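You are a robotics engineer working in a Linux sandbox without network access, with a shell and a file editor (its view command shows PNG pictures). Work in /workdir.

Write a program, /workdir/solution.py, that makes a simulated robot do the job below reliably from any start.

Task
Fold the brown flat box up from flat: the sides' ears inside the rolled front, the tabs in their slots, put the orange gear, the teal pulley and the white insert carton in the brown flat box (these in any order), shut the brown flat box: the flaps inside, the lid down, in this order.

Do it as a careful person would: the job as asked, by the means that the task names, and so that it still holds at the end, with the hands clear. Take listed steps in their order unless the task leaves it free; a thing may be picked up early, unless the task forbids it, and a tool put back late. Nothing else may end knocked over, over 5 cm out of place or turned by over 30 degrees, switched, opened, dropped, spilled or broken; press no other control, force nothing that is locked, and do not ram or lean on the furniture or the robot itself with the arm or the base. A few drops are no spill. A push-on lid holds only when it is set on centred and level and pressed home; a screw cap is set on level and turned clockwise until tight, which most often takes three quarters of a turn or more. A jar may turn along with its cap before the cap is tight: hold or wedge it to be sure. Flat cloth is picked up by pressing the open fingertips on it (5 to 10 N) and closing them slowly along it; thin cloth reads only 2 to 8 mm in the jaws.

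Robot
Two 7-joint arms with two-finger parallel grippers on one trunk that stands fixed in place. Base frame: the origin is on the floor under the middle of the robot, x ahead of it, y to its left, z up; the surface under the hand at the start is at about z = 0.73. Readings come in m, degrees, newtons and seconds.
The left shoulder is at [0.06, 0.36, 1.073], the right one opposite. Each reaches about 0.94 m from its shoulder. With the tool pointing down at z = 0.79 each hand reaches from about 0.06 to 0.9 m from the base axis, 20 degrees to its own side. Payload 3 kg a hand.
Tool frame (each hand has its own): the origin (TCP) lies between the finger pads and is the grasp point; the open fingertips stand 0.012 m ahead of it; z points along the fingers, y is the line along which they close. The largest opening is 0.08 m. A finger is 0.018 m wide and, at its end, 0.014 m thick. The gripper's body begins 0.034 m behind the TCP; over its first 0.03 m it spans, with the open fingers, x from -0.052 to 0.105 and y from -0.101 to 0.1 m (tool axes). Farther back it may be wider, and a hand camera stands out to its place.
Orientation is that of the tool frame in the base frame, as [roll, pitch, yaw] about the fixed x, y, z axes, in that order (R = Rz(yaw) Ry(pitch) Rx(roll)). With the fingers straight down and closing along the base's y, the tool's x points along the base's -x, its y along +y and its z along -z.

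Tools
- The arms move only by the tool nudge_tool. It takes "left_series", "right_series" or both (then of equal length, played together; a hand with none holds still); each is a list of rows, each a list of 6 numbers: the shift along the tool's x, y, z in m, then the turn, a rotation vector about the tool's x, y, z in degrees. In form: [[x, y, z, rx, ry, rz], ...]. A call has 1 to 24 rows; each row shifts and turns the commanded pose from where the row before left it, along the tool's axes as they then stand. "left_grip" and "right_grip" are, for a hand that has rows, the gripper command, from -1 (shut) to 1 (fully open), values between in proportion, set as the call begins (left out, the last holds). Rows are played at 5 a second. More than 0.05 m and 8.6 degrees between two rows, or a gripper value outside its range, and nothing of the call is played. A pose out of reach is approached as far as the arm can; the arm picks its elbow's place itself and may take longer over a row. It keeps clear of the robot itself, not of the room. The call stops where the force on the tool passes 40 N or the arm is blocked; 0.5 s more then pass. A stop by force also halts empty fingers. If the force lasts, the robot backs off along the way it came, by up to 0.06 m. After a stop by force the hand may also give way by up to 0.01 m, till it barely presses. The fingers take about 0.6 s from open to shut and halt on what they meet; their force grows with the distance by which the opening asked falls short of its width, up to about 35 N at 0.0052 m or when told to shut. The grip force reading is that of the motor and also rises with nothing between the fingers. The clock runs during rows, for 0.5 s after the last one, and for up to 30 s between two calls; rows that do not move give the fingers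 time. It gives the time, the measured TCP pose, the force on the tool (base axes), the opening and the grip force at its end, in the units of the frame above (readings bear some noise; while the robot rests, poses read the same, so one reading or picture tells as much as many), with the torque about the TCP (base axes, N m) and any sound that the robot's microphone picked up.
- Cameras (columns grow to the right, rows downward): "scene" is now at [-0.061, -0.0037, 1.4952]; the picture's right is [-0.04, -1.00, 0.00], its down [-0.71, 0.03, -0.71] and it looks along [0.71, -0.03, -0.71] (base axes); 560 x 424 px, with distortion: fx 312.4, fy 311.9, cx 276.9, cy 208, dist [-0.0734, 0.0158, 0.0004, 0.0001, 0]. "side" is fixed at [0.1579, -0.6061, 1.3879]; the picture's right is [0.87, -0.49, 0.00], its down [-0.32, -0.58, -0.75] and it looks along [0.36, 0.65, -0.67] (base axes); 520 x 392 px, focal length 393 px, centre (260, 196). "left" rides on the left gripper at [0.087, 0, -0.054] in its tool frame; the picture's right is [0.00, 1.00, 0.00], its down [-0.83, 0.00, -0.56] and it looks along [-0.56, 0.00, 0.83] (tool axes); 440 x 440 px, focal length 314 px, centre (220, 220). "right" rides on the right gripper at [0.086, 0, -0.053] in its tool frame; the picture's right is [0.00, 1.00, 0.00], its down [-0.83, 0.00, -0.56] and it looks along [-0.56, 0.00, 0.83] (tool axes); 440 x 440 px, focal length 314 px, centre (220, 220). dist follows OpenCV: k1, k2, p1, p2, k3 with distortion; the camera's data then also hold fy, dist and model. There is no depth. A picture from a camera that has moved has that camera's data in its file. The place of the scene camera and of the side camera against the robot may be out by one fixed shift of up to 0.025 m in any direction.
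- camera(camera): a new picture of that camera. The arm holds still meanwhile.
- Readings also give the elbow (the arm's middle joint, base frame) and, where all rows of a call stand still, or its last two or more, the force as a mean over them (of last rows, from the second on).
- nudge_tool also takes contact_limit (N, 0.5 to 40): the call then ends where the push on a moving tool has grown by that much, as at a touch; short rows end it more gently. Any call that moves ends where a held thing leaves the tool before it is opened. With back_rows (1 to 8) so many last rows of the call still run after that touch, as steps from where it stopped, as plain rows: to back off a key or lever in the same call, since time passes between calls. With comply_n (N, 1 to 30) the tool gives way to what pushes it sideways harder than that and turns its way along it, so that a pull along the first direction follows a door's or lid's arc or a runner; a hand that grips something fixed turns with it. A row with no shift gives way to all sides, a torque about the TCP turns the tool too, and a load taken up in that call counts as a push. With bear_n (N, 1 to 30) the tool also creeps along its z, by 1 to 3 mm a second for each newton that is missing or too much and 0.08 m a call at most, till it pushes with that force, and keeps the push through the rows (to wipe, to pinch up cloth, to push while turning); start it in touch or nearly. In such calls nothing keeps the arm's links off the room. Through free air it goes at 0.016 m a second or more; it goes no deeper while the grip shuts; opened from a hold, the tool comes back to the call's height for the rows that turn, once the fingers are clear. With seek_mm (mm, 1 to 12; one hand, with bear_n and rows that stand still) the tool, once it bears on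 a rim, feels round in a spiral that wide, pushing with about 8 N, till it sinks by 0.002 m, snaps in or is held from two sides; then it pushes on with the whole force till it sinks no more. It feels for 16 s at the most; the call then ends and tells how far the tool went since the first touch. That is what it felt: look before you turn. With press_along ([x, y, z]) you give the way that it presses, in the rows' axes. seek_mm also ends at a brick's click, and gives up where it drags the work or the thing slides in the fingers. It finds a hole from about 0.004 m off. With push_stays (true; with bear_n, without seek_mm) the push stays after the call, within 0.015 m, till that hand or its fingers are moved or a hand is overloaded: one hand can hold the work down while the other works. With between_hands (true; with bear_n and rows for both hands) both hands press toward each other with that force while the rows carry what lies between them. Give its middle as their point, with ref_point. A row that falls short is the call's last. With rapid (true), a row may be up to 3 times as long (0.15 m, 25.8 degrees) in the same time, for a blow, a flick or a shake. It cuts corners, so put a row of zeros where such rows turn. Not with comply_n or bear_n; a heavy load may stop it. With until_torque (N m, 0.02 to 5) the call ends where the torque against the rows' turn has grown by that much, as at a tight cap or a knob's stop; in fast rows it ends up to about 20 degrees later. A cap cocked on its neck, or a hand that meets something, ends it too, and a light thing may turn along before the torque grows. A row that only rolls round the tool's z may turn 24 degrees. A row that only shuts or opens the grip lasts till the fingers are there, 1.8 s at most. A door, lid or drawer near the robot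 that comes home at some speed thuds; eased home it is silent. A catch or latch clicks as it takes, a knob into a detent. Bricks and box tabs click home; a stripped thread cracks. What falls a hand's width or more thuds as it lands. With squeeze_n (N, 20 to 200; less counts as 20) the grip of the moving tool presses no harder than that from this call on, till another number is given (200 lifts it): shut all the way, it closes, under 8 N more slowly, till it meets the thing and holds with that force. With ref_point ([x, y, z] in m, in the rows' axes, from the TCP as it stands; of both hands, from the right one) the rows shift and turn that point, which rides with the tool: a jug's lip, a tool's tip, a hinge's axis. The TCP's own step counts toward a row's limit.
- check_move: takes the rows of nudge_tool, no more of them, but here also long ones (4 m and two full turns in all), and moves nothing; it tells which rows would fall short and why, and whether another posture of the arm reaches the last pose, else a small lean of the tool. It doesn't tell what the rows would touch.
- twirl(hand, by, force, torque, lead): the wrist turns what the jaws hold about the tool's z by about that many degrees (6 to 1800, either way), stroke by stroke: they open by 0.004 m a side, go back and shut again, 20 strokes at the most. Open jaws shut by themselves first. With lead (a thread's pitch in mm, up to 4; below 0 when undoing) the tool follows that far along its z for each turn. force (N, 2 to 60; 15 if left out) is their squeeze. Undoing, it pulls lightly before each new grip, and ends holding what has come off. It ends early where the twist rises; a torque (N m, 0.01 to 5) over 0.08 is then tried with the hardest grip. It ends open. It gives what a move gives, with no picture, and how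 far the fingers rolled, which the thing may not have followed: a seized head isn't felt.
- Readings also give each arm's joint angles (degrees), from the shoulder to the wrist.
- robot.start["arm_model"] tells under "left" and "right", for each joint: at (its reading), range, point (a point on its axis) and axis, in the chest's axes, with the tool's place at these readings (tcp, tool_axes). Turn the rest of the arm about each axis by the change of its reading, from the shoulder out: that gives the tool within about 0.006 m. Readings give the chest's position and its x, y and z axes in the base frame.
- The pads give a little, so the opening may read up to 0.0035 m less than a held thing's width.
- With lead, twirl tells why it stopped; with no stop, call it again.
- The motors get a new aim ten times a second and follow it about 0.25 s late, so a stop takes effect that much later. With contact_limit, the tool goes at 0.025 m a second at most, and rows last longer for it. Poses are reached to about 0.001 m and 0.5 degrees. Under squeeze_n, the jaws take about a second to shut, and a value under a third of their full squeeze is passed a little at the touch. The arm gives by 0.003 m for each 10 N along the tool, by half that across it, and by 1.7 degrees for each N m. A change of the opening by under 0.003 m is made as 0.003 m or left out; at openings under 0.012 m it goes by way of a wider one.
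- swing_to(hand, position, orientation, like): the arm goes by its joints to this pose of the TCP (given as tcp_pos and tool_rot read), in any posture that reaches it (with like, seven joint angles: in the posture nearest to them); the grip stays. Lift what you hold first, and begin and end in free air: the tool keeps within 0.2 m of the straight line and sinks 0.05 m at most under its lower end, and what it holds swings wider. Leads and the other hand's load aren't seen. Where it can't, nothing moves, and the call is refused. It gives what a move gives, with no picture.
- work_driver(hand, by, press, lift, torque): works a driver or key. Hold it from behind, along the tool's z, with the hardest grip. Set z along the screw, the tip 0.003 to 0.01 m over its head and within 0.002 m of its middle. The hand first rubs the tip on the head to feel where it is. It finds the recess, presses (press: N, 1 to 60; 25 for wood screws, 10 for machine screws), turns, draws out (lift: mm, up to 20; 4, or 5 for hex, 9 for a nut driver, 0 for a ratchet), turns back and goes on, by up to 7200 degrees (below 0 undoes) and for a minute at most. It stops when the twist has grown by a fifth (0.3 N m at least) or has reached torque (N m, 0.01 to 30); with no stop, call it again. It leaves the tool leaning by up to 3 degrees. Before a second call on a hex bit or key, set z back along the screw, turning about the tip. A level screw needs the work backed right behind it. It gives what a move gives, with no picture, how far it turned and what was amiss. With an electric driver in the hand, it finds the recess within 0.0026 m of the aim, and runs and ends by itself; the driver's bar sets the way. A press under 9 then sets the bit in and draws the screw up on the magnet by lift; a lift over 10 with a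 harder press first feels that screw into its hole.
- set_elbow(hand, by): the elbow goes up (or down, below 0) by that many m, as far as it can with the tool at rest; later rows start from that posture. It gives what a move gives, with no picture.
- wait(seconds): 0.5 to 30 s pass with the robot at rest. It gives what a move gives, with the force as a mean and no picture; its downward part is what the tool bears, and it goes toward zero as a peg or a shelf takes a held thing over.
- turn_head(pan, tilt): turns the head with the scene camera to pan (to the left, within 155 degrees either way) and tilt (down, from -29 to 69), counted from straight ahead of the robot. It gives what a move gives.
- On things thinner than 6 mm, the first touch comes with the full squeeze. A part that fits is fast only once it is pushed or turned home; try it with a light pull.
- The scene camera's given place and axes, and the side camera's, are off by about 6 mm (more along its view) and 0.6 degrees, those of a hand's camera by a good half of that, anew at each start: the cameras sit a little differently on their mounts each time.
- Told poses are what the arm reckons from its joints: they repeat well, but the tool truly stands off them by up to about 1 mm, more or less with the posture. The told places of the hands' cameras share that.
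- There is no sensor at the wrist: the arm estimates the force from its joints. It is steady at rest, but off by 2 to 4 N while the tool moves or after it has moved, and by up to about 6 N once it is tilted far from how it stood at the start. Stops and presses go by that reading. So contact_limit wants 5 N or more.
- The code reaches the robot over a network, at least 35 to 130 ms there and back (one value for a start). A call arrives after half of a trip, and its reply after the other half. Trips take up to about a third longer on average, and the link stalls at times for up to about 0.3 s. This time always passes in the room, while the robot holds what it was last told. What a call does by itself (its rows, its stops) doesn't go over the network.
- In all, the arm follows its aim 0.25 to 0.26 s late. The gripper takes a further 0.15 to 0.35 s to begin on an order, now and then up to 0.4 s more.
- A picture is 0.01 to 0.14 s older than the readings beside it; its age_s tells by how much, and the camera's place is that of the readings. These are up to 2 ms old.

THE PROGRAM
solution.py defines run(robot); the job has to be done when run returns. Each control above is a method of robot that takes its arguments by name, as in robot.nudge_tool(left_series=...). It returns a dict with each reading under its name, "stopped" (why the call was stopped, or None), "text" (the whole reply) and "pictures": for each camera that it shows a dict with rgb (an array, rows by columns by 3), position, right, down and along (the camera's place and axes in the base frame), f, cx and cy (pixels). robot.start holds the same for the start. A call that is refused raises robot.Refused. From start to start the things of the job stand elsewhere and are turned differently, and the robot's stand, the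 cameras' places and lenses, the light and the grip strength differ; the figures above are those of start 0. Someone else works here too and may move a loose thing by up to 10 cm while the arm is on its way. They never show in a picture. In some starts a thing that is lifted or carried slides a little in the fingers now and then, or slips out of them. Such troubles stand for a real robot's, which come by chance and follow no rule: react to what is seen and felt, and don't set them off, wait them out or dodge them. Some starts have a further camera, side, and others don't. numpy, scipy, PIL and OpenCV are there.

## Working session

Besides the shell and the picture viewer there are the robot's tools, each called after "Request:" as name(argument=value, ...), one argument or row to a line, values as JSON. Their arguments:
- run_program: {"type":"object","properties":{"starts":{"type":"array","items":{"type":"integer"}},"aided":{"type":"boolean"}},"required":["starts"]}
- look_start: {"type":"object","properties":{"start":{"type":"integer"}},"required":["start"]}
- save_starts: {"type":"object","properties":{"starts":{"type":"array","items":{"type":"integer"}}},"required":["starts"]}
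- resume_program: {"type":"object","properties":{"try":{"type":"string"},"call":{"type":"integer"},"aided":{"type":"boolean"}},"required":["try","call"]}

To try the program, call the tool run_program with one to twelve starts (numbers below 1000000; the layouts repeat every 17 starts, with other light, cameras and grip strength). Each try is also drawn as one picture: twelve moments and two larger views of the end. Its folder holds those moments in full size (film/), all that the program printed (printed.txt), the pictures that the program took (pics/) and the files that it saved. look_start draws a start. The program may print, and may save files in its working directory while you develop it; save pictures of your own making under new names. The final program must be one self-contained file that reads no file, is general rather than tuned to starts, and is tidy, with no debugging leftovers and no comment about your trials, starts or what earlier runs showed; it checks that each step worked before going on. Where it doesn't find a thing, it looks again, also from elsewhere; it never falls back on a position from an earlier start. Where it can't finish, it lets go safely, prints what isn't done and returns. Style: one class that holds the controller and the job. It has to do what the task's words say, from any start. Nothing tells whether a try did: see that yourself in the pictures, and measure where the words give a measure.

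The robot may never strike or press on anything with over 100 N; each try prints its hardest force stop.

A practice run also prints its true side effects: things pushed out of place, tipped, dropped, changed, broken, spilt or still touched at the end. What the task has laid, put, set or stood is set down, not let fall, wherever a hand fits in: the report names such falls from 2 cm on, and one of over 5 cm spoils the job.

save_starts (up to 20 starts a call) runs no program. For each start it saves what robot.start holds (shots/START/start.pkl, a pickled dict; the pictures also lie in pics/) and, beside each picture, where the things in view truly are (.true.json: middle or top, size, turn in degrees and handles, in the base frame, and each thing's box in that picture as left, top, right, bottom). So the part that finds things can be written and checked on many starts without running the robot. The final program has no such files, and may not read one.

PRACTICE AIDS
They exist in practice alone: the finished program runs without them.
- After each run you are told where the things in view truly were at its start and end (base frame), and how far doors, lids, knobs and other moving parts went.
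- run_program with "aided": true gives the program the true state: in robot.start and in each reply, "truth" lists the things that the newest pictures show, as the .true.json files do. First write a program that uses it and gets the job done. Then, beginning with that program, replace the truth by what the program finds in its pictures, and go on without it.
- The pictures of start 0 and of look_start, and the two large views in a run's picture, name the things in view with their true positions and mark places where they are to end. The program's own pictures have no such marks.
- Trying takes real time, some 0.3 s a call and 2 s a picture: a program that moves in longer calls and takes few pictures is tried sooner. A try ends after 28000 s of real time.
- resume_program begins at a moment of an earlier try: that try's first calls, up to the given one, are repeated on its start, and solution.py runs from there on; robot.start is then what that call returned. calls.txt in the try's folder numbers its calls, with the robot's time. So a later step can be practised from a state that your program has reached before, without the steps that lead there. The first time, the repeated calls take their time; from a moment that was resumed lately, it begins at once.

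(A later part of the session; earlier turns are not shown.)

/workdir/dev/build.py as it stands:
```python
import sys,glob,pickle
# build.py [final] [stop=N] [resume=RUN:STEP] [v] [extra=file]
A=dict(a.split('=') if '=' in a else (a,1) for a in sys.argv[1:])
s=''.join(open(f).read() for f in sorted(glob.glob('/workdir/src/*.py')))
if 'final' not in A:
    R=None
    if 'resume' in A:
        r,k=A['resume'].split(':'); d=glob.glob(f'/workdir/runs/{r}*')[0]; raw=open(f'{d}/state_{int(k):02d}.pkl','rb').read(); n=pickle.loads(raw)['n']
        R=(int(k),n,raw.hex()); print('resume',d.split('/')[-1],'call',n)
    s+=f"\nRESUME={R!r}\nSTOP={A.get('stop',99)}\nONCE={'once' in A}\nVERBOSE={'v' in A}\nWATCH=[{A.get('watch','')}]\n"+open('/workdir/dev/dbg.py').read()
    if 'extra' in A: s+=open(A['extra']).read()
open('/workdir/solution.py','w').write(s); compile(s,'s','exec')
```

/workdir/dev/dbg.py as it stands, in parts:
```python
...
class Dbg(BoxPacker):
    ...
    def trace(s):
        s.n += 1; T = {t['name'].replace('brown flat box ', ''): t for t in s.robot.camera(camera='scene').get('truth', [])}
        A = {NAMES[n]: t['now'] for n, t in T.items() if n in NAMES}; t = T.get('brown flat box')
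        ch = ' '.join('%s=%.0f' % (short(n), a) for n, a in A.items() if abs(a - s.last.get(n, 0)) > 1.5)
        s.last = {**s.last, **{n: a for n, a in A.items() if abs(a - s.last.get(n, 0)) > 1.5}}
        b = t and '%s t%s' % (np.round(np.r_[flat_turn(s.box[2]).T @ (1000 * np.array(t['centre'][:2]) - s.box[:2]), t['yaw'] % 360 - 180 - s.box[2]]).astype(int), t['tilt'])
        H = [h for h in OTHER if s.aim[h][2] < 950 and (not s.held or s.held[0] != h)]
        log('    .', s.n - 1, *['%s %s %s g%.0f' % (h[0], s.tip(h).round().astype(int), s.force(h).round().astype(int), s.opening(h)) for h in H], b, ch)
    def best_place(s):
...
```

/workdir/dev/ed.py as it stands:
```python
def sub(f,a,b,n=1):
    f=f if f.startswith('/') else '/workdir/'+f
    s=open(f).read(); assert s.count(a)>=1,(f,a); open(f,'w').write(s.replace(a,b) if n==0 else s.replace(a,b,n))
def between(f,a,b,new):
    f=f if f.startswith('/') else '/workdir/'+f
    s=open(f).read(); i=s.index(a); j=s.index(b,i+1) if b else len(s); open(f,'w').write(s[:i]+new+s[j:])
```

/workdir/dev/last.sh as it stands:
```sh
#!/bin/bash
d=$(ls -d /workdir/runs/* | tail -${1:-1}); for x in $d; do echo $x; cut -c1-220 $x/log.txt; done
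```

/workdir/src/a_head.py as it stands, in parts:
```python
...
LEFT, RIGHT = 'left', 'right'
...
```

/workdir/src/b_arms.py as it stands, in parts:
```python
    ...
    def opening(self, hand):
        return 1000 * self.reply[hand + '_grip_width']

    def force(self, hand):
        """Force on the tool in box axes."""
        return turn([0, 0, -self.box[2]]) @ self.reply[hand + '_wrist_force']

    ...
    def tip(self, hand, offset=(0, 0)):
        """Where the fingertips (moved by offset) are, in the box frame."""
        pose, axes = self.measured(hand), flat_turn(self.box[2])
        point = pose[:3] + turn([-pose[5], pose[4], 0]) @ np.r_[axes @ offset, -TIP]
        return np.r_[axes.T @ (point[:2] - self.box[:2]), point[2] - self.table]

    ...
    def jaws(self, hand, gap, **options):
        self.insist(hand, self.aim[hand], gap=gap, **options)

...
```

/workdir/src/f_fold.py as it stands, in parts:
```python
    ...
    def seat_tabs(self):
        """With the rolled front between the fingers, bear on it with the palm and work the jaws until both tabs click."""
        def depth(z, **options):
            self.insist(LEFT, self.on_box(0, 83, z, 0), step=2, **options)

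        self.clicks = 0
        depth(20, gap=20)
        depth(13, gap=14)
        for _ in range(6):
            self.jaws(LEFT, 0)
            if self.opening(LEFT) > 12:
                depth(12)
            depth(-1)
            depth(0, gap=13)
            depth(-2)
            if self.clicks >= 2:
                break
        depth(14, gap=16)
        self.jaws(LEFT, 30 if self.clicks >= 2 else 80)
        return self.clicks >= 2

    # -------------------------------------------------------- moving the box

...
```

```bash
cd /workdir && cat dev/roll1.py; echo ------; cat dev/wing1.py; echo -----; cat dev/flap1.py; echo -----; cat dev/shut1.py; ls runs | tail -8; cat runs/031*/calls.txt | tail -25 | cut -c1-260
```

```text
class Job(Dev):
    def main(b, h=L):
        def p(pad, z, gap, lean=0): return b.P((0, pad, z), ori(0, 0, lean), (0, -gap / 2))     # pad: the inner finger's pad
        def st(*t): log(*t, b.at(h, (0, -g / 2)), b.F(h), '%.1f %.0f' % (b.last[h + '_grip_width'] * 1000, b.last[h + '_grip_force']), b.ang()[:90], [k + str(b.last[k]) for k in b.last if 'sound' in k or 'hear' in k])
        g = 52
        b.over(h, (0, 204 + 14 + g / 2, 8), ori(0), gap=g)
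        b.go(h, p(202, 8, g), p(192, 26, g), p(174, 50, g), p(139, 72, g, 10), p(104, 76, g, 15), step=0.008); st('a')
        for v, z in ((70, 74), (55, 70), (42, 63), (47, 63), (50, 63), (50, 57), (50.5, 51), (51.5, 45), (53, 40)):
            b.go(h, p(v, z, g, 15), step=0.004); st('roll', v, z)
        for phi, lean in ((35, 12), (50, 8), (62, 4), (72, 0), (82, 0), (90, 0)):
            pad, z = 80.1 - 33 * cos(phi) - 1.5 * sin(phi), 54 - 33 * sin(phi) + 1.5 * cos(phi)
            g = 90 - pad if phi < 90 else 7
            b.go(h, p(pad, z, g, lean), gap=g, step=0.003); st(' pinch', phi)
        log(b.last['text'][:600])
        log('end', b.ang('scene', 'left', 'right', 'side'))
------
class Job(Dev):
    def lift(b, h, hinge, out, length, yaw, tops=(32, 60), gap=80):
        out = np.array(out, float); hinge = np.array(hinge, float)
        R = ori(yaw, *(2.5 * 80 / gap * out)); off = gap / 2 * out
        def p(d, z): return b.P((*(hinge + out * d), z), R, off)
        def d(): return (b.at(h, off)[:2] - hinge) @ out
        b.over(h, (*(hinge + out * (length + 7)), 9), R, off, gap=gap)
        z0 = b.touch(h, hinge + out * (length + 7), R, off)
        o = L if h == R_ else R_
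        for k, top in enumerate(tops):
            b.go(h, p(length - 2.5, z0), step=0.003)
            e = d() - length; f = b.F(h); hinge = hinge + out * e
            if k == 0: b.press(o, -7 * out)
            r = length - 5.5
            b.go(h, p(r, z0), step=0.001); f = b.F(h)
            b.go(h, *[p(r * cos(a), z0 + r * sin(a)) for a in np.linspace(0, top, 25)[1:]]); log(' lift', top, '%.1f %.1f' % (z0, e), f, b.at(h, off), b.F(h), b.F(o), b.ang())
            b.go(h, p(length + 9, r * sin(top)), p(length + 9, z0 + 3), step=0.01, free=True); log(' released', b.ang())
    def fold(b, h, hinge, out, length, yaw, top, gap=80, lv=0):
        out = np.array(out, float); hinge = np.array(hinge, float)
        R = ori(yaw, 2.5 * out[0], 2.5 * out[1] + lv); off = gap / 2 * out
        def p(d, z): return b.P((*(hinge + out * d), z), R, off)
        b.go(h, p(length + 9, 5))
        def push(a):
            if a <= 90: return p(length * cos(a) + 1.5 * sin(a) - 1, max(4, 1.5 + length * sin(a) - 1.5 * cos(a) - 10))
            r = length - 9
            return p(r * cos(a) + 1.5 * sin(a) - 1, 1.5 + r * sin(a) - 1.5 * cos(a))
        b.go(h, *[push(a) for a in np.linspace(15, top, 20)]); log(' push', b.at(h, off), b.F(h), b.ang())
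        b.wait(8)
        b.go(h, *[push(a) for a in np.linspace(top - 5, 70, 9)], free=True); b.up(h); log('fold done', b.ang('scene'))
    def main(b):
        b.up(L); b.up(R_); b.park(R_); b.frame()
        b.hold(L, (0, -155), ori(-90, 0, 25), gap=60)
        for sg in (-1, 1):
            b.frame()
            b.lift(R_, (82 * sg, -215), (sg, 0), 40, 90)
            b.fold(R_, (82 * sg, -240), (sg, 0), 40, 90, 158, lv=-10)
        b.over(R_, (0, -330, 80), ori(0))
        b.hold(L, (0, -185), ori(-90, 0, 25), gap=60); b.frame()
        b.lift(R_, (0, -300.8), (0, -1), 42, 0, gap=60)
        b.fold(R_, (0, -300.8), (0, -1), 42, 0, 158, gap=60)
        log('end', b.ang('scene', 'left', 'right', 'side'))
-----
class Job(Dev):
    def st(b, h, *t): log(*t, b.at(h), b.F(h), b.F(L), b.ang('scene').replace('FW=90 ','').replace('IW=97 ', '').replace('WT=82 ', ''), b.last.get('heard', ''))
    def flap(b, h=R_, top=100):
        R = ori(90, 0, -10); off = (0, 8.8); length = 42
        def p(d, z): return b.P((0, -300.8 - d, z), R, off)
        b.over(h, (0, -352, 8), R, off, gap=50)
        def push(a):
            if a <= 90: return p(length * cos(a) + 1.5 * sin(a) - 1, max(7, 1.5 + length * sin(a) - 1.5 * cos(a) - 10))
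            r = length - 9
            return p(r * cos(a) + 1.5 * sin(a) - 1, 1.5 + r * sin(a) - 1.5 * cos(a))
        b.go(h, *[push(a) for a in np.linspace(15, top, 14)]); b.st(h, 'push')
        b.wait(8)
        b.go(h, *[push(a) for a in np.linspace(top - 5, 35, 7)], free=True); b.up(h); log('fold done', b.ang('scene'))
    def raise_lid(b, h=R_, top=80):
        def p(T, r=20):
            f = 65 - 0.15 * T; bw = 0.7 * T
            return b.P((0, -86.5 - 51.3 * cos(bw) - 163 * cos(T) - r * cos(T + f), 1.5 + 51.3 * sin(bw) + 163 * sin(T) + r * sin(T + f)), ori(0, 0, T + f - 90))
        b.go(h, p(0, 80), gap=30); b.go(h, p(0))
        b.jaws(h, 0, squeeze_n=20); b.st(h, 'grip', b.last[h + '_grip_width'])
        b.go(h, *[p(a) for a in np.linspace(0, top, 20)[1:]]); b.st(h, 'raise')
        b.wait(6)
        b.go(h, *[p(a) for a in np.linspace(top, 40, 8)[1:]]); b.st(h, 'back')
        b.jaws(h, 30); b.go(h, p(40, 70)); b.st(h, 'raised')
    def main(b):
        b.up(R_); b.frame()
        b.flap()
        b.over(R_, (0, -330, 80), ori(0))
        b.frame()
        R = ori(-90, 0, 40)
        b.over(L, (0, 80, 68), R, gap=60, z=120); b.f0 = b.F(L)
        b.go(L, b.P((0, 84, 51), R, (0, 8.8)), step=0.003); b.press(L, (0, 0), 18); b.st(L, 'hold')
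        b.raise_lid()
        log('RESUME', b.n)
        b.shut()
    def shut(b, h=R_):
        def p(T, s=None):
            bw = min(90, 0.73 * T)
            if s is None: s = np.interp(T, (30, 110, 125, 142), (145, 138, 120, 77))
            lean = np.interp(T, (156, 186), (-38, -8))
            n = 1.5 + 14.2 * max(0, sin(180 - T + lean))
            v = -86.5 - 51.3 * cos(bw) - s * cos(T) - n * sin(T); z = 1.5 + 51.3 * sin(bw) + s * sin(T) - n * cos(T)
            return b.P((0, v, z), ori(0, 0, lean), (0, 40))
        def q(v, z): return b.P((0, v, z), ori(-90, 0, 40), (0, -8.8))
        def f(psi, phi, r=31): return q(-86.5 + 163 * cos(psi) + r * cos(psi - phi) - 1.5 * sin(psi - phi), 52.8 + 163 * sin(psi) + r * sin(psi - phi) + 1.5 * cos(psi - phi))
        b.go(h, b.P((0, -380, 170), ori(0, 0, -38), (0, 40)), b.P((0, -330, 100), ori(0, 0, -38), (0, 40)), p(30), gap=80); b.st(h, 'start')
        b.go(h, *[p(t) for t in np.linspace(30, 122, 20)[1:]]); b.st(h, 122)
        b.go(L, q(76, 75), q(135, 100), free=True)
        b.go(h, *[p(t) for t in np.linspace(122, 156, 14)[1:]]); b.st(h, 156)
        b.go(L, q(125, 135), f(24, 35))
        b.go(L, *[f(24, a) for a in (45, 55, 65, 75)], step=0.004); b.st(h, 'flap 75')
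        b.go(L, *[f(24, a) for a in (85, 95, 104)], step=0.004); b.st(h, 'flap 104')
        for psi in (20, 17, 14, 11):
            r = min(31, (52.8 + 163 * sin(psi) - 68))
            b.both(f(psi, 104, r), p(180 - psi)); b.st(h, psi)
        b.go(L, q(90, 72), q(140, 120), free=True); b.st(h, 'left off')
        for T in (174, 180, 184):
            b.go(h, p(T), step=0.002); b.st(h, T)
        b.wait(8); b.st(h, 'held')
        b.up(h, 130); b.wait(3); b.st(h, 'free'); b.wait(30)
        log('end', b.ang('scene', 'left', 'right', 'side'))
    def both(b, l, r, n=4):
        kw = {}
        for h, pose in ((L, l), (R_, r)):
            p, R = b.cmd[h]; v = Rot.from_matrix(R.T @ pose[1]).as_rotvec()
            kw[h + '_series'] = b.rows(b.cmd[h], [(p + (pose[0] - p) * k / n, R @ Rot.from_rotvec(v * k / n).as_matrix()) for k in range(1, n + 1)]); b.cmd[h] = pose
        b.call('nudge_tool', **kw)
        if b.last['stopped']: log('STOP', b.last['stopped'][:150]); raise Abort()
-----
class Job(Dev):
    def st(b, h, *t): log(*t, b.at(h, (0, 40)), b.F(h), b.at(L, (0, -8.8)), b.F(L), b.ang('scene').replace('fbe=90 ', '').replace('nbe=90 ', '').replace('FW=90 ','').replace('IW=97 ', '').replace('WT=82 ', ''), b.last.get('heard', ''))
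    def flap(b, h=R_, top=100):
        R = ori(90, 0, -10); off = (0, 8.8); length = 42
        def p(d, z): return b.P((0, -300.8 - d, z), R, off)
        b.over(h, (0, -352, 8), R, off, gap=50)
        def push(a):
            if a <= 90: return p(length * cos(a) + 1.5 * sin(a) - 1, max(7, 1.5 + length * sin(a) - 1.5 * cos(a) - 10))
            r = length - 9
            return p(r * cos(a) + 1.5 * sin(a) - 1, 1.5 + r * sin(a) - 1.5 * cos(a))
        b.go(h, *[push(a) for a in np.linspace(15, top, 14)]); b.st(h, 'push')
        b.wait(8)
        b.go(h, *[push(a) for a in np.linspace(top - 5, 35, 7)], free=True); b.up(h); log('fold done', b.ang('scene'))
    def raise_lid(b, h=R_, top=80):
        def p(T, r=20):
            f = 65 - 0.15 * T; bw = 0.7 * T
            return b.P((0, -86.5 - 51.3 * cos(bw) - 163 * cos(T) - r * cos(T + f), 1.5 + 51.3 * sin(bw) + 163 * sin(T) + r * sin(T + f)), ori(0, 0, T + f - 90))
        b.go(h, p(0, 80), gap=30); b.go(h, p(0))
        b.jaws(h, 0, squeeze_n=20); b.st(h, 'grip', b.last[h + '_grip_width'])
        b.go(h, *[p(a) for a in np.linspace(0, top, 20)[1:]]); b.st(h, 'raise')
        b.wait(6)
        b.go(h, *[p(a) for a in np.linspace(top, 40, 8)[1:]]); b.st(h, 'back')
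        b.jaws(h, 30); b.go(h, p(40, 70)); b.st(h, 'raised')
    def main(b): b.shut()
    def shut(b, h=R_):
        def p(T, s=None):
            bw = min(90, 0.73 * T)
            if s is None: s = np.interp(T, (30, 110, 125, 142), (145, 138, 120, 77))
            lean = np.interp(T, (156, 186), (-38, -8))
            n = 1.5 + 14.2 * max(0, sin(180 - T + lean))
            v = -86.5 - 51.3 * cos(bw) - s * cos(T) - n * sin(T); z = 1.5 + 51.3 * sin(bw) + s * sin(T) - n * cos(T)
            return b.P((0, v, z), ori(0, 0, lean), (0, 40))
        def q(v, z): return b.P((0, v, z), ori(-90, 0, 40), (0, -8.8))
        def f(psi, phi, r=25): return q(-86.5 + 163 * cos(psi) + r * cos(psi - phi) - 1.5 * sin(psi - phi), 52.8 + 163 * sin(psi) + r * sin(psi - phi) + 1.5 * cos(psi - phi))
        def sweep(T, s=None, roll=0):
            bw = min(90, 0.75 * T)
            if s is None: s = np.interp(T, (15, 35, 110, 136), (156, 143, 138, 100))
            lean = np.interp(T, (15, 30, 70), (-45, -56, -40))
            n = 1.5 + 8.8 * abs(sin(180 - T + lean))
            v = -86.5 - 51.3 * cos(bw) - s * cos(T) - n * sin(T); z = 1.5 + 51.3 * sin(bw) + s * sin(T) - n * cos(T)
            return b.P((0, v, z), ori(90 - roll, 0, lean))
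        RL = ori(-90, 0, 55)
        def pin(v, z): return b.P((0, v, z), RL, (0, 8.8))
        b.go(L, b.P((0, 84, 70), ori(-90, 0, 40), (0, 8.8)), step=0.004, free=True); b.go(L, pin(83, 62), free=True); b.f0 = b.F(L)
        b.go(L, pin(83, 51), step=0.003); b.press(L, (0, 0), 14); log('pin', b.at(L, (0, 8.8)), b.F(L), b.ang())
        b.go(h, b.P((0, -370, 200), ori(45, 0, -10)), b.P((0, -370, 110), ori(90, 0, -45)), b.P((0, -345, 50), ori(90, 0, -45)), sweep(15), gap=0); b.st(h, 'start')
        b.go(h, *[sweep(t) for t in np.linspace(15, 132, 24)[1:]]); b.st(h, 132)
        b.go(h, sweep(138, 70), sweep(138, 70, 90), step=0.01); b.st(h, 'rolled')
        b.go(h, p(140, 80), gap=80, step=0.008); b.st(h, 140)
        b.go(h, *[p(t) for t in np.linspace(142, 148, 4)]); b.st(h, 148)
        b.both(pin(83, 60), p(150), 3); b.both(pin(140, 78), p(156), 4); b.st(h, 'released')
        b.go(L, q(135, 135), f(24, 35)); b.st(h, 'ready')
        b.go(L, *[f(24, a) for a in (45, 55, 65, 75)], step=0.004); b.st(h, 'flap 75')
        b.go(L, *[f(24, a) for a in (85, 95, 104)], step=0.004); b.st(h, 'flap 104')
        for psi in (20, 17, 14, 11):
            r = min(25, (52.8 + 163 * sin(psi) - 68))
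            b.both(f(psi, 104, r), p(180 - psi)); b.st(h, psi)
        b.go(L, q(90, 72), q(140, 120), free=True); b.st(h, 'left off')
        for T in (174, 180, 184):
            b.go(h, p(T), step=0.002); b.st(h, T)
        b.wait(8); b.st(h, 'held')
        b.up(h, 130); b.wait(3); b.st(h, 'free'); b.wait(30)
        log('end', b.ang('scene', 'left', 'right', 'side'))
    def both(b, l, r, n=4):
        kw = {}
        for h, pose in ((L, l), (R_, r)):
            p, R = b.cmd[h]; v = Rot.from_matrix(R.T @ pose[1]).as_rotvec()
            kw[h + '_series'] = b.rows(b.cmd[h], [(p + (pose[0] - p) * k / n, R @ Rot.from_rotvec(v * k / n).as_matrix()) for k in range(1, n + 1)]); b.cmd[h] = pose
        b.call('nudge_tool', **kw)
        if b.last['stopped']: log('STOP', b.last['stopped'][:150]); raise Abort()
048_start3
049_start3
050_start3
051_start3
052_start3
053_start3
054_start3
055_start3
143 270.9 s nudge_tool
144 271.9 s nudge_tool
145 273.1 s nudge_tool
146 274.5 s nudge_tool
147 275.7 s nudge_tool
148 277.1 s nudge_tool
149 278.0 s nudge_tool
150 278.9 s nudge_tool
151 278.9 s camera
152 280.6 s nudge_tool
153 282.4 s nudge_tool
154 283.6 s nudge_tool
155 284.6 s nudge_tool
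156 286.2 s nudge_tool
157 287.6 s nudge_tool
158 288.6 s nudge_tool
159 289.6 s nudge_tool
160 291.2 s nudge_tool
161 292.4 s nudge_tool
162 293.7 s nudge_tool
163 294.7 s nudge_tool
164 294.8 s camera
165 294.9 s camera
166 295.0 s camera
167 295.1 s camera
```

```bash
cd /workdir && dev/last.sh 3; ls runs/031_start11; cat runs/031_start11/printed.txt | tail -40; cat runs/031_start11/log.txt 2>/dev/null | cut -c1-200
```

```text
/workdir/runs/053_start3
12 the front rolled over and its tabs in their slots call 178 t 358
    . 179 l [  0 143 160] [0 0 1] g80 [1 0 1] t0 nbe=85 fbe=86 iw=16 ffe=86 nfe=87 RI=9
   look 181 l 1.00 [ 624.3 -102.8   -3.9] err [-0.7 -0.8 -0.9] iw 23/16 RI 2/9
    . 182 l [ -1 210  81] [ 0 -1  1] g0 [1 1 1] t0 
    . 184 l [  1 210   8] [1 0 1] g0 [1 1 1] t0 
    . 186 l [  0 128  73] [2 4 2] g0 [1 1 1] t0 iw=39 RI=27 FR=44
    . 188 l [  1 128  74] [3 1 2] g52 [1 1 1] t0 iw=34 RI=24 FR=66
    . 190 l [ 0 67 57] [-1  4  4] g52 [1 1 1] t0 iw=37 RI=43 FR=92 nfe=108 ffe=106
    . 192 l [-1 76 36] [ 1 -1  7] g52 [1 1 1] t0 RI=39 iw=80 FR=87 nfe=89 ffe=89
    . 194 l [-1 70 34] [0 1 6] g40 [1 2 1] t0 iw=86 FR=89 nfe=91 ffe=91 ns=83 fs=83
   STOP 196 stopped in row 2 (left hand): the held thing left the tool; the commanded pose is now the measured one [-1.4 72.5 30.6] [-0.3  0.5  2.5] [   2.4 -182.2    5.1] [-0.9 -1.4  2.8]
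    . 196 l [-1 73 31] [0 0 2] g35 [0 2 1] t0 iw=95
    . 198 l [-1 72 31] [ 0 -1  3] g35 r [   2 -182    5] [ 0 -7 29] g80 [1 2 1] t0 
    . 200 l [ 0 73 28] [-3 -3  6] g34 [1 2 1] t0 iw=98
    . 202 l [ 0 75 27] [-2 -5  7] g29 [1 2 1] t0 iw=104 fs=85 ns=85
   STOP 204 stopped in row 1 (left hand): the held thing left the tool; the commanded pose is now the measured one [-0.3 77.5 26.4] [-0.4 -0.1  0.8] [   2.4 -181.9    5.1] [-2.9 -1.8  5.4]
    . 204 l [ 0 77 26] [0 0 1] g26 [1 3 1] t0 iw=108 RI=42
    . 206 l [ 0 77 26] [0 2 1] g26 r [   2 -182    5] [ 1 -6 28] g80 [1 3 1] t0 
    . 208 l [ 0 78 26] [-3  0  6] g25 [1 3 1] t0 iw=109
    . 210 l [ 0 79 17] [-1 -4  5] g28 [1 3 1] t0 iw=114
    . 212 l [ 0 77 12] [-6 -2 22] g28 [1 3 1] t0 iw=104 RI=53 fs=87 ns=87
    . 214 l [ 1 82 11] [-12   5  27] g19 [1 3 1] t0 iw=109 RI=59
    . 216 l [ 1 82 11] [ 0 -3  3] g17 [1 3 1] t0 iw=111
    . 218 l [ 1 85 11] [0 3 3] g9 [1 3 1] t0 iw=120
    . 220 l [ 1 85 11] [-12   9  28] g9 [1 3 1] t0 
    . 222 l [ 2 83 10] [-7  4 22] g16 [1 3 1] t0 iw=102 RI=70
    . 224 l [ 2 83 10] [-9  5 25] g16 [1 3 1] t0 FR=91
    . 226 l [ 0 82 11] [ 1 -3  2] g16 [1 3 1] t0 iw=105 RI=66
    . 228 l [ 0 85 11] [-2  3  4] g9 [1 3 1] t0 iw=115
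    . 230 l [ 0 85 11] [-13   9  28] g9 [1 3 1] t0 
    . 232 l [ 2 82 10] [-7  4 21] g16 [1 3 1] t0 iw=101 RI=71
    . 234 l [ 2 82 10] [-9  6 25] g16 [1 3 1] t0 
    . 236 l [ 0 82 11] [ 1 -1  2] g16 [1 3 1] t0 iw=104 RI=67
    . 238 l [ 0 85 10] [-2  4  2] g9 [1 3 1] t0 iw=113
    . 240 l [ 0 85 10] [-13  10  27] g9 [1 3 0] t0 
    . 242 l [ 2 82 10] [-8  7 20] g16 [1 3 0] t0 iw=102 RI=70
    . 244 l [ 2 82 10] [-10   7  23] g16 [1 3 0] t0 
    . 246 l [ 1 82 13] [0 2 0] g16 [1 3 0] t1 iw=108 RI=63
    . 248 l [ 0 80 14] [-1 -2  0] g31 [1 3 0] t0 FR=89 iw=102 RI=58
   FAILED 249
GIVE UP
END 250 t 422 err [-0.7 -2.8  0.1] FR 50/89 iw 50/102 RI 50/58 LI 0/0 nfe 86/90 ffe 86/90 BA 0/-0 nw 0/0 fw 0/0 ns 84/88 fs 82/88
/workdir/runs/054_start3
12 the front rolled over and its tabs in their slots call 178 t 358
    . 179 l [  1 144 160] [0 0 0] g80 [1 0 1] t0 nbe=85 fbe=86 iw=16 ffe=86 nfe=87 RI=9
   look 181 l 1.00 [ 624.4 -103.    -3.9] err [-0.6 -1.  -0.9] iw 23/16 RI 1/9
    . 182 l [ -1 209  81] [1 0 2] g0 [0 1 1] t0 
    . 184 l [  1 211   8] [-1  1  1] g0 [0 1 1] t0 
    . 186 l [  0 128  74] [2 4 2] g0 [0 1 1] t0 iw=37 RI=26 FR=46
    . 188 l [  1 129  76] [2 1 1] g52 [0 1 1] t0 iw=30 RI=21 FR=69
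    . 190 l [ 0 67 57] [-1  3  4] g52 [0 1 1] t0 iw=37 RI=43 FR=92 ffe=106 nfe=108
    . 192 l [ 0 76 36] [ 1 -3  6] g52 [0 1 1] t0 RI=38 iw=80 FR=87 ffe=89 nfe=89
    . 194 l [ 0 71 34] [1 0 4] g39 [0 2 1] t0 iw=88 fs=84 ns=84
    . 196 l [ 0 73 33] [-1  1 10] g32 [0 2 1] t0 iw=98 RI=36 FR=90 ffe=91 nfe=91
    . 198 l [ 0 75 31] [-2 -1 11] g28 [0 2 1] t0 iw=104 RI=38 ffe=89 nfe=89
    . 200 l [ 0 78 28] [-2 -2 11] g23 [0 2 1] t0 iw=110 RI=43 fs=86
   STOP 202 stopped in row 2 (left hand): the held thing left the tool; the commanded pose is now the measured one [ 0.9 83.7 23.9] [-1.  -0.6 -0.1] [   2.6 -182.     5. ] [-0.6 -1.   4.4]
    . 202 l [ 1 84 24] [-1 -1  0] g18 [1 5 1] t0 iw=118 RI=46 ns=88
    . 204 l [ 1 84 24] [ 0 -1  0] g17 r [   3 -182    5] [ 4 -6 27] g80 [1 5 1] t0 
   STOP 206 stopped in row 1 (left hand): the held thing left the tool; the commanded pose is now the measured one [ 1.1 86.5 23.2] [-1.6 -0.1  0.9] [   2.6 -182.3    5. ] [-2.4 -1.   3.6]
    . 206 l [ 1 86 23] [-2  0  1] g17 [2 8 0] t0 iw=120 RI=44
    . 208 l [ 1 87 23] [-1  0  1] g17 r [   3 -182    5] [ 1 -7 28] g80 [2 8 0] t0 
    . 210 l [ 1 86 23] [-2  7  4] g18 [2 8 0] t0 
    . 212 l [ 0 82 22] [-1  1  3] g17 r [  -2 -202   80] [-1 -1  0] g80 [1 4 1] t0 
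   STOP 214 stopped in row 5 (left hand): the held thing left the tool; the commanded pose is now the measured one [ 0.9 83.5 19.1] [-1.4 -0.3  0.2] [  -1.7 -201.5   80. ] [-1.3 -1.1 -0.3]
    . 214 l [ 1 84 19] [-1  0  0] g15 r [  -2 -202   80] [-1 -1  0] g80 [1 4 1] t0 RI=50 fs=88
   STOP 216 stopped in row 1 (left hand): the held thing left the tool; the commanded pose is now the measured one [ 0.8 83.5 19.2] [-1.6 -0.4 -0.2] [  -1.8 -201.5   80. ] [-1.5 -1.  -0.1]
    . 216 l [ 1 84 19] [-2  0  0] g14 r [  -2 -202   80] [-2 -1  0] g80 [1 4 1] t0 
   TROUBLE 217 stopped in row 1 (left hand): the held thing left the tool; the commanded pose i
GIVE UP
END 218 t 398 err [-1.6 -4.  -0.9] iw 50/121 FR 50/90 RI 50/50 nfe 86/90 ffe 86/90 LI 0/0 ns 84/88 fs 82/88 BA 0/0 nw 0/0 fw 0/0
/workdir/runs/055_start3
12 the front rolled over and its tabs in their slots call 178 t 358
    . 179 l [  0 143 160] [0 0 1] g80 [1 0 1] t0 nbe=85 fbe=86 iw=16 ffe=86 nfe=87 RI=9
   look 181 l 1.00 [ 624.4 -102.8   -3.9] err [-0.6 -0.8 -0.9] iw 23/16 RI 2/9
    . 182 l [ -1 210  81] [ 0 -1  2] g0 [1 1 1] t0 
    . 184 l [  1 210   8] [0 0 0] g0 [1 1 1] t0 
    . 186 l [  0 128  74] [-1  4  2] g0 [1 1 1] t0 iw=38 RI=27 FR=45
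    . 188 l [  1 128  75] [2 2 1] g52 [1 1 1] t0 iw=32 RI=23 FR=67
    . 190 l [ 0 68 58] [0 4 4] g52 [1 1 1] t0 RI=42 iw=37 FR=92 ffe=106 nfe=108
    . 192 l [-1 76 37] [-1 -2  8] g52 [1 1 1] t0 RI=40 iw=78 FR=87 nfe=89 ffe=89
    . 194 l [ 0 70 36] [0 1 6] g39 [1 2 1] t0 iw=84 RI=38 fs=83 ns=83
    . 196 l [ 0 73 32] [-1  0  9] g34 [1 2 1] t0 iw=95
    . 198 l [ 0 75 30] [ 0  0 10] g28 [1 2 1] t0 iw=103 fs=85 ns=85
   STOP 200 stopped in row 2 (left hand): the held thing left the tool; the commanded pose is now the measured one [-0.9 75.1 28.7] [-0.7 -0.4  2.3] [  -2.2 -178.2   39.4] [-0.8 -0.9 -0.3]
    . 200 l [-1 75 29] [-1  0  2] g28 r [  -2 -178   39] [-1 -1  0] g80 [0 2 1] t0 RI=41
    . 202 l [ 0 75 29] [-1  0  2] g28 r [  -2 -179   41] [-1 -1 -1] g80 [0 2 1] t0 
   STOP 204 stopped in row 6 (left hand): the held thing left the tool; the commanded pose is now the measured one [ 2.1 83.5 24.3] [-0.2 -0.2 -0.3] [  -2.2 -178.5   40.5] [-1.  -0.4 -1.1]
    . 204 l [ 2 84 24] [0 0 0] g21 r [  -2 -178   41] [-1  0 -1] g80 [1 7 0] t1 iw=117 FR=90 RI=43 fs=87 ns=87
   STOP 206 stopped in row 2 (left hand): the held thing left the tool; the commanded pose is now the measured one [ 1.5 82.3 22.4] [-0.6  0.1  1.4] [  -2.2 -178.5   40.5] [-1.  -0.4 -1. ]
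    . 206 l [ 1 82 22] [-1  0  1] g21 r [  -2 -178   41] [-1  0 -1] g80 [0 6 0] t0 iw=119 RI=42
    . 208 l [ 1 82 22] [ 1 -1  4] g20 r [  -2 -178   41] [-1  0 -1] g80 [0 6 0] t0 
   STOP 210 stopped in row 4 (left hand): the held thing left the tool; the commanded pose is now the measured one [ 1.1 83.6 19.1] [-0.5 -1.1  0.7] [  -2.3 -178.5   40.5] [-1.  -0.4 -0.9]
    . 210 l [ 1 84 19] [-1 -1  1] g15 r [  -2 -178   41] [-1  0 -1] g80 [0 4 0] t0 RI=50
    . 212 l [ 1 83 16] [-1  0  7] g15 r [  -2 -178   41] [-1  0 -1] g80 [0 4 0] t0 iw=121
    . 214 l [ 1 83 15] [0 1 5] g9 r [  -2 -178   41] [-1  0 -1] g80 [1 1 0] t0 RI=57
    . 216 l [ 2 83 14] [-10   6  30] g9 r [  -3 -178   41] [-1  0 -1] g80 [2 0 0] t0 RI=59
    . 218 l [ 2 84 11] [-6  4 22] g14 r [  -2 -178   41] [-1  0 -1] g80 [2 2 0] t5 iw=109 RI=66 BA=-3
    . 220 l [ 2 84 11] [-8  6 27] g14 r [  -3 -178   41] [-1  0 -1] g80 [2 2 0] t5 
   STOP 222 stopped in row 1 (left hand): the force on the tool passed its limit at 40 N (the readings are from after the  [ 3.4 83.  10.5] [-1.7 -0.2  3.4] [  -2.  -178.4   40.6] [-0.8 -0.2 -1.1]
    . 222 l [ 3 83 11] [-2  0  3] g9 r [  -2 -178   41] [-1  0 -1] g80 [4 1 1] t0 iw=112 RI=68 BA=-0
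   TROUBLE 223 stopped in row 1 (left hand): the force on the tool passed its limit at 40 N (th
GIVE UP
END 224 t 401 err [-3.6 -0.8 -0.9] FR 50/90 iw 50/112 RI 50/68 ffe 86/90 nfe 86/90 LI 0/-0 BA 0/-0 nbe 86/85 nw 0/0 fbe 86/86 fs 83/88
calls.txt
film
film.png
log.txt
pics
printed.txt
solution.py
14 [ 0.  81.8 22.7] [ 1.8 -1.3 -0.6] 12.6 7 #2 FW=90 IW=123 fbe=86 nbe=86 nfe=90 NS=88 WT=49 | box [0. 0. 2.] -353 tilt 0 []
down 16 [-1.  82.  14.6] [ 1.8 -0.4  2.6] 15.5 1 #3 FW=90 IW=120 fbe=86 nbe=86 nfe=90 NS=88 WT=51 | box [0. 0. 2.] -353 tilt 0 []
down 12 [-1.  81.5 11.3] [ 2.  -1.   3.4] 15.5 1 #4 FW=90 IW=120 fbe=86 nbe=86 nfe=90 NS=88 WT=51 | box [0. 0. 2.] -353 tilt 0 []
down 9 [-0.7 81.3 11.2] [-1.   1.3 10.2] 15.4 1 #5 FW=90 IW=120 fbe=86 FS=88 nfe=90 NS=88 WT=51 | box [0. 0. 2.] -353 tilt 0 []
down 6 [-0.4 83.9 10.7] [-4.9  7.4 16.6] 9.2 17 #6 BW=-2 FW=90 IW=121 fbe=86 LID=1 nbe=86 nfe=90 NS=88 WT=58 | box [0. 0. 2.] -353 tilt 0 []
down 3 [-0.1 82.   9.6] [-6.8  5.7 20.3] 14.5 0 #7 FW=90 IW=106 fbe=86 nbe=86 nfe=90 NS=88 WT=69 | box [0. 0. 1.] -353 tilt 0 []
down 0 [ 0.  81.9  9.5] [-9.7  7.6 26.3] 14.4 0 #8 FW=90 IW=105 fbe=86 nbe=86 nfe=90 NS=88 WT=69 | box [0. 0. 1.] -353 tilt 0 []
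20 [-0.  81.7  9.5] [-9.4  8.3 27.3] 12.6 17 #9 FW=90 IW=106 fbe=86 nbe=86 nfe=90 NS=88 WT=69 | box [0. 0. 1.] -353 tilt 0 []
35 [ 0.2 83.9  9.4] [-9.9 10.8 28.6] 9.2 37 #10 FW=90 IW=108 fbe=86 nbe=86 nfe=90 NS=88 WT=72 | box [0. 0. 2.] -353 tilt 0 []
open [ 0.2 82.4  8.2] [-8.1  7.3 25.5] 16.2 0 #11 FW=91 IW=97 fbe=86 nbe=86 nfe=90 NS=89 WT=82 | box [0. 0. 1.] -353 tilt 0 ['heardclick, click']
up [-0.9 82.1 11.5] [ 0.3  1.6 -0.3] 16.2 0 #12 FW=90 IW=97 fbe=86 nbe=86 nfe=90 NS=89 WT=82 | box [0. 0. 2.] -353 tilt 0 []
open [-1.2 82.2 11.9] [ 0.4  1.1 -0.6] 30.2 0 #13 FW=90 IW=97 fbe=86 nbe=86 nfe=90 NS=89 WT=82 | box [0. 0. 2.] -353 tilt 0 []
end #17 FW=90 IW=97 fbe=86 nbe=86 nfe=90 NS=89 WT=82 | box [0. 0. 2.] -353 tilt 0
```

```bash
cd /workdir && ls dev; ls runs/055_start3 runs/055_start3/film; cat dev/t1.py | head -50
```

```text
b2.py
ba.pkl
ba.py
base.py
build.py
c1.py
cardv.py
clr.py
dbg.py
ed.py
exp1.py
exp2.py
exp3.py
exp4.py
exp5.py
exp6.py
exp7.py
feas.py
flap1.py
geo.py
last.sh
mont.py
mos.py
o1.py
o2.py
o3.py
o4.py
o5.py
o6.py
o7.py
off.py
roll1.py
s1.py
shut1.py
t1.py
t2.py
t3.py
t4.py
t5.py
t6.py
t7.py
viz.py
wing1.py
x_text.py
runs/055_start3:
calls.txt
film
film.png
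joints.txt
log.txt
pics
printed.txt
see_181_left.pkl
see_224_scene.pkl
solution.py
state_12.pkl

runs/055_start3/film:
00_358s.png
01_364s.png
02_370s.png
03_380s.png
04_383s.png
05_386s.png
06_389s.png
07_391s.png
08_394s.png
09_399s.png
10_401s.png
11_401s.png
class Job(Dev):
    def main(b, h=L):
        def st(*t): log(*t, b.at(h), b.F(h), '%.1f %.0f' % (b.last[h + '_grip_width'] * 1000, b.last[h + '_grip_force']), b.ang()[:90], [k + str(b.last[k]) for k in b.last if k[:4] not in ('left','righ','ches','stop','text','time','trut','pict','head')])
        b.jaws(h, 14); st('14')
        for z in (16, 12, 9, 6, 3, 0):
            b.go(h, b.P((0, 82, z), ori(0)), step=0.002); st('down', z)
        b.jaws(h, 0, squeeze_n=20); st('20')
        b.jaws(h, 0, squeeze_n=200); st('35')
        b.jaws(h, 16); st('open')
        b.go(h, b.P((0, 82, 14), ori(0)), step=0.004); st('up')
        b.jaws(h, 30); st('open')
        log('end', b.ang('scene', 'left', 'right', 'side'))
```

```bash
cd /workdir && python3 - <<'E'
exec(open('/workdir/dev/ed.py').read())
print(open('/workdir/dev/ed.py').read())
E
```

```text
def sub(f,a,b,n=1):
    f=f if f.startswith('/') else '/workdir/'+f
    s=open(f).read(); assert s.count(a)>=1,(f,a); open(f,'w').write(s.replace(a,b) if n==0 else s.replace(a,b,n))
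def between(f,a,b,new):
    f=f if f.startswith('/') else '/workdir/'+f
    s=open(f).read(); i=s.index(a); j=s.index(b,i+1) if b else len(s); open(f,'w').write(s[:i]+new+s[j:])
```

```bash
cd /workdir && python3 - <<'E'
exec(open('/workdir/dev/ed.py').read())
between('src/f_fold.py',"        self.clicks = 0\n        depth(20","        depth(14, gap=16)",'''        self.clicks = 0
        depth(20, gap=20)
        depth(13, gap=14)
        for _ in range(4):
            self.jaws(LEFT, 0)
            self.jaws(LEFT, 14)
            self.jaws(LEFT, 10)
            depth(6)
            depth(0)
            if self.clicks < 2:
                depth(1, gap=14)
                depth(2, gap=10)
                depth(0)
            if self.clicks >= 2:
                break
            depth(7)
''')
sub('dev/dbg.py',"'%s %s %s g%.0f' % (h[0], s.tip(h).round().astype(int), s.force(h).round().astype(int), s.opening(h)) for h in H]","'%s %s %s g%.1f/%.0f' % (h[0], s.tip(h).round().astype(int), s.force(h).round().astype(int), s.opening(h), s.reply[h + '_grip_force']) for h in H if s.tip(h)[2] < 100 and (abs(s.tip(h)[1]) < 150 or s.k != 12)]")
E
python3 dev/build.py resume=048_start3:12 watch=12 once stop=13
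```

```text
resume 048_start3 call 178
```

Request:
resume_program(
  try="048_start3",
  call=178,
  aided=true,
)

```text
start 3: the program ran to its end; ended at 424 s after 77 calls; force stops 0; side effects: none; picture: runs/056_start3/film.png
truly, at the start (base frame, m): brown flat box middle [0.608, -0.079, 0.731], turned 143.0 degrees; orange gear middle [0.515, 0.188, 0.741], turned -88.0 degrees; brown flat box inside top [0.607, -0.08, 0.733], turned 143.0 degrees; teal pulley middle [0.63, 0.188, 0.74], turned 60.0 degrees; white insert carton middle [0.724, 0.17, 0.74], turned -111.0 degrees; brown flat box back wall middle [0.541, -0.169, 0.731], turned to -0.0 degrees (shut 90.0, open 0.0); brown flat box lid middle [0.476, -0.254, 0.731], turned to -0.0 degrees (shut 90.0, open 0.0); brown flat box right back ear middle [0.452, -0.101, 0.731], turned to 0.0 degrees (shut 90.0, open 0.0); brown flat box right lid wing middle [0.393, -0.196, 0.731], turned to 0.0 degrees (shut 90.0, open 0.0); brown flat box left back ear middle [0.63, -0.236, 0.731], turned to 0.0 degrees (shut 90.0, open 0.0); brown flat box left lid wing middle [0.556, -0.318, 0.731], turned to 0.0 degrees (shut 90.0, open 0.0); brown flat box right side middle [0.519, -0.012, 0.731], turned to 0.0 degrees (shut 90.0, open 0.0); brown flat box left side middle [0.698, -0.146, 0.731], turned to -0.0 degrees (shut 90.0, open 0.0); brown flat box lid flap middle [0.415, -0.336, 0.731], turned to 0.0 degrees (shut 90.0, open 0.0); brown flat box front wall middle [0.676, 0.011, 0.731], turned to -0.0 degrees (shut 90.0, open 0.0); brown flat box right front ear middle [0.586, 0.078, 0.731], turned to -0.0 degrees (shut 90.0, open 0.0)
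truly, at the end (base frame, m): brown flat box middle [0.624, -0.102, 0.732], turned 176.0 degrees; orange gear middle [0.515, 0.188, 0.741], turned -88.0 degrees; brown flat box inside top [0.624, -0.104, 0.733], turned 176.0 degrees; teal pulley middle [0.63, 0.188, 0.74], turned 60.0 degrees; white insert carton middle [0.724, 0.17, 0.74], turned -111.0 degrees; brown flat box lid middle [0.609, -0.321, 0.731], turned to 0.0 degrees (shut 90.0, open 0.0); brown flat box back wall middle [0.616, -0.214, 0.732], turned to -0.1 degrees (shut 90.0, open 0.0); brown flat box right back ear middle [0.56, -0.184, 0.758], turned to 84.8 degrees (shut 90.0, open 0.0); brown flat box left back ear middle [0.677, -0.191, 0.758], turned to 85.3 degrees (shut 90.0, open 0.0); brown flat box right lid wing middle [0.508, -0.317, 0.732], turned to 0.1 degrees (shut 90.0, open 0.0); brown flat box left lid wing middle [0.711, -0.331, 0.732], turned to 0.3 degrees (shut 90.0, open 0.0); brown flat box lid flap middle [0.603, -0.423, 0.732], turned to 0.0 degrees (shut 90.0, open 0.0); brown flat box wall top middle [0.629, -0.019, 0.783], turned to 79.5 degrees (shut 90.0, open 0.0); brown flat box inner wall middle [0.629, -0.022, 0.759], turned to 99.5 degrees (shut 90.0, open 0.0); brown flat box front wall middle [0.629, -0.015, 0.757], turned to 89.5 degrees (shut 90.0, open 0.0); brown flat box left front ear middle [0.687, -0.022, 0.758], turned to 89.6 degrees (shut 90.0, open 0.0)
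truly, parts that move: brown flat box back wall turns from 90 (shut) to 0 (open) degrees: -0 at the start, -0.7 to -0 on the way, -0.1 at the end; brown flat box lid turns from 90 (shut) to 0 (open) degrees: -0 at the start, -0 to 0.1 on the way, 0 at the end; brown flat box right back ear turns from 90 (shut) to 0 (open) degrees: 0 at the start, 0 to 85.4 on the way, 84.8 at the end; brown flat box right lid wing turns from 90 (shut) to 0 (open) degrees: 0 at the start, 0 to 0.1 on the way, 0.1 at the end; brown flat box left back ear turns from 90 (shut) to 0 (open) degrees: 0 at the start, 0 to 85.9 on the way, 85.3 at the end; brown flat box left lid wing turns from 90 (shut) to 0 (open) degrees: 0 at the start, 0 to 0.3 on the way, 0.3 at the end; brown flat box right side turns from 90 (shut) to 0 (open) degrees: 0 at the start, 0 to 87.7 on the way, 87.7 at the end; brown flat box left side turns from 90 (shut) to 0 (open) degrees: -0 at the start, -0 to 88.8 on the way, 88.8 at the end
```

```bash
cd /workdir && dev/last.sh | tail -42
```

```text
    . 182 [1 1 1] t0 
    . 184 [1 1 1] t0 
    . 186 l [  1 127  75] [-2  4  3] g0.0/28 [1 1 1] t0 iw=38 RI=27 FR=45
    . 188 l [  1 127  76] [1 2 1] g51.6/0 [1 1 1] t0 iw=33 RI=23 FR=67
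    . 190 l [ 1 68 58] [-1  4  4] g51.6/0 [1 1 1] t0 iw=38 RI=42 FR=92 ffe=107 nfe=108
    . 192 l [ 0 76 37] [-1 -1  7] g52.2/1 [1 1 1] t0 RI=39 iw=78 FR=87 ffe=89 nfe=89
    . 194 l [ 0 70 35] [2 0 6] g39.4/1 [1 2 1] t0 iw=88 RI=37 FR=89 ffe=91 nfe=91 fs=83 ns=83
    . 196 l [ 0 72 33] [-4  1 11] g32.2/5 [1 2 1] t0 iw=97
    . 198 l [ 0 75 31] [-4  0 13] g28.1/8 [1 2 1] t0 iw=103
   STOP 200 stopped in row 1 (left hand): the held thing left the tool; the commanded pose is now the measured one [ 0.  75.5 28.2] [-1.  -1.   1.3] [  -2.1 -178.7    9.9] [-0.6 -0.1  1.5]
    . 200 l [ 0 76 28] [-1 -1  1] g28.4/2 [1 2 1] t0 iw=107 RI=40 fs=86
    . 202 l [ 1 76 29] [ 0 -2  1] g27.8/2 [1 2 0] t0 ns=86
   STOP 204 stopped in row 6 (left hand): the held thing left the tool; the commanded pose is now the measured one [ 1.3 83.8 21. ] [ 0.  -1.7  3.9] [  -2.6 -179.2   39.9] [-0.9  0.1 -0.5]
    . 204 l [ 1 84 21] [ 0 -2  4] g20.3/1 [0 7 0] t0 iw=118 RI=43
    . 206 l [ 1 83 21] [0 0 4] g20.6/2 [0 7 0] t0 
   STOP 208 stopped in row 4 (left hand): the held thing left the tool; the commanded pose is now the measured one [ 0.7 83.3 18.6] [-1.4 -0.2  1.9] [  -2.6 -179.2   39.9] [-0.9  0.  -0.6]
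    . 208 l [ 1 83 19] [-1  0  2] g12.5/7 [-1  3  0] t0 iw=122 RI=51 fs=87
    . 210 l [ 1 83 14] [0 1 5] g14.2/4 [0 4 0] t0 ns=88
    . 212 l [ 1 83 14] [0 1 4] g9.0/36 [1 1 0] t0 FR=91 RI=57
    . 214 l [ 1 83 13] [ 0 -1  4] g14.5/2 [0 3 0] t0 iw=119 RI=53
    . 216 l [ 0 83 13] [ 1 -1  1] g10.7/4 [0 2 0] t0 iw=120 RI=56
    . 218 l [ 1 83 11] [-1  1 11] g10.7/4 [0 2 0] t0 
    . 220 l [ 2 83 11] [-6  4 22] g11.0/5 [0 2 0] t0 iw=118 RI=59
    . 222 l [ 2 82 10] [-4  1 19] g14.2/0 [0 2 0] t0 iw=105 RI=69
    . 224 l [ 2 82 10] [-1  0 15] g11.9/6 [1 1 0] t0 iw=107
    . 226 l [ 2 82 10] [-2  1 19] g11.9/6 [1 1 0] t0 
    . 228 l [ 1 83 10] [ 2 -1  6] g11.0/3 [0 2 0] t0 
    . 230 l [ 1 83 10] [0 0 7] g9.3/36 [0 1 0] t0 iw=109 RI=71
    . 232 l [ 1 83 11] [ 0 -1  3] g12.2/2 [0 2 0] t0 iw=111 RI=66
    . 234 l [ 1 82 11] [ 0 -1  3] g9.9/1 [0 1 0] t0 iw=115 RI=64
    . 236 l [ 1 83 11] [-1 -2  9] g9.9/1 [0 1 0] t0 RI=66
    . 238 l [ 1 82 10] [-5  1 20] g10.1/2 [0 1 0] t0 iw=110 RI=69
    . 240 l [ 1 82  9] [-2 -1 16] g14.2/0 [0 1 0] t0 iw=100 RI=79
   heard 242 click, click
    . 242 l [ 1 82  9] [-2 -1 15] g10.7/2 [0 1 0] t0 
    . 244 l [ 1 82  9] [-4  0 19] g10.7/2 [0 1 0] t0 
    . 246 l [ 0 84 14] [ 0 -1  0] g15.7/0 [0 1 0] t0 
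    . 248 l [ 0 84 14] [ 0 -1  0] g29.9/0 [0 1 0] t0 
    . 250 l [ 0 83 80] [ 1 -1  0] g29.9/0 [0 1 0] t0 
    . 252 [0 1 0] t0 
   look 254 l 1.00 [ 624.1 -103.2   -4.5] err [ 0.1 -1.2 -0.5] RI 84/80
END 255 t 424 err [ 0.1 -1.2 -0.5] LI 0/0 BA 0/-0 nbe 86/85 fbe 86/85 nw 0/0 fw 0/0 FL 0/0 RI 84/80 iw 96/100 FR 90/90 ffe 90/90
```

```bash
cd /workdir && python3 - <<'E'
exec(open('/workdir/dev/ed.py').read())
between('src/f_fold.py',"        for _ in range(4):\n            self.jaws(LEFT, 0)","        depth(14, gap=16)",'''        for _ in range(7):
            self.jaws(LEFT, 0)
            depth(-2)
            depth(-1, gap=14)
            depth(0, gap=10)
            if self.clicks >= 2:
                break
            depth(5)
''')
E
python3 dev/build.py resume=048_start3:12 watch=12,22,23 once
```

```text
resume 048_start3 call 178
```

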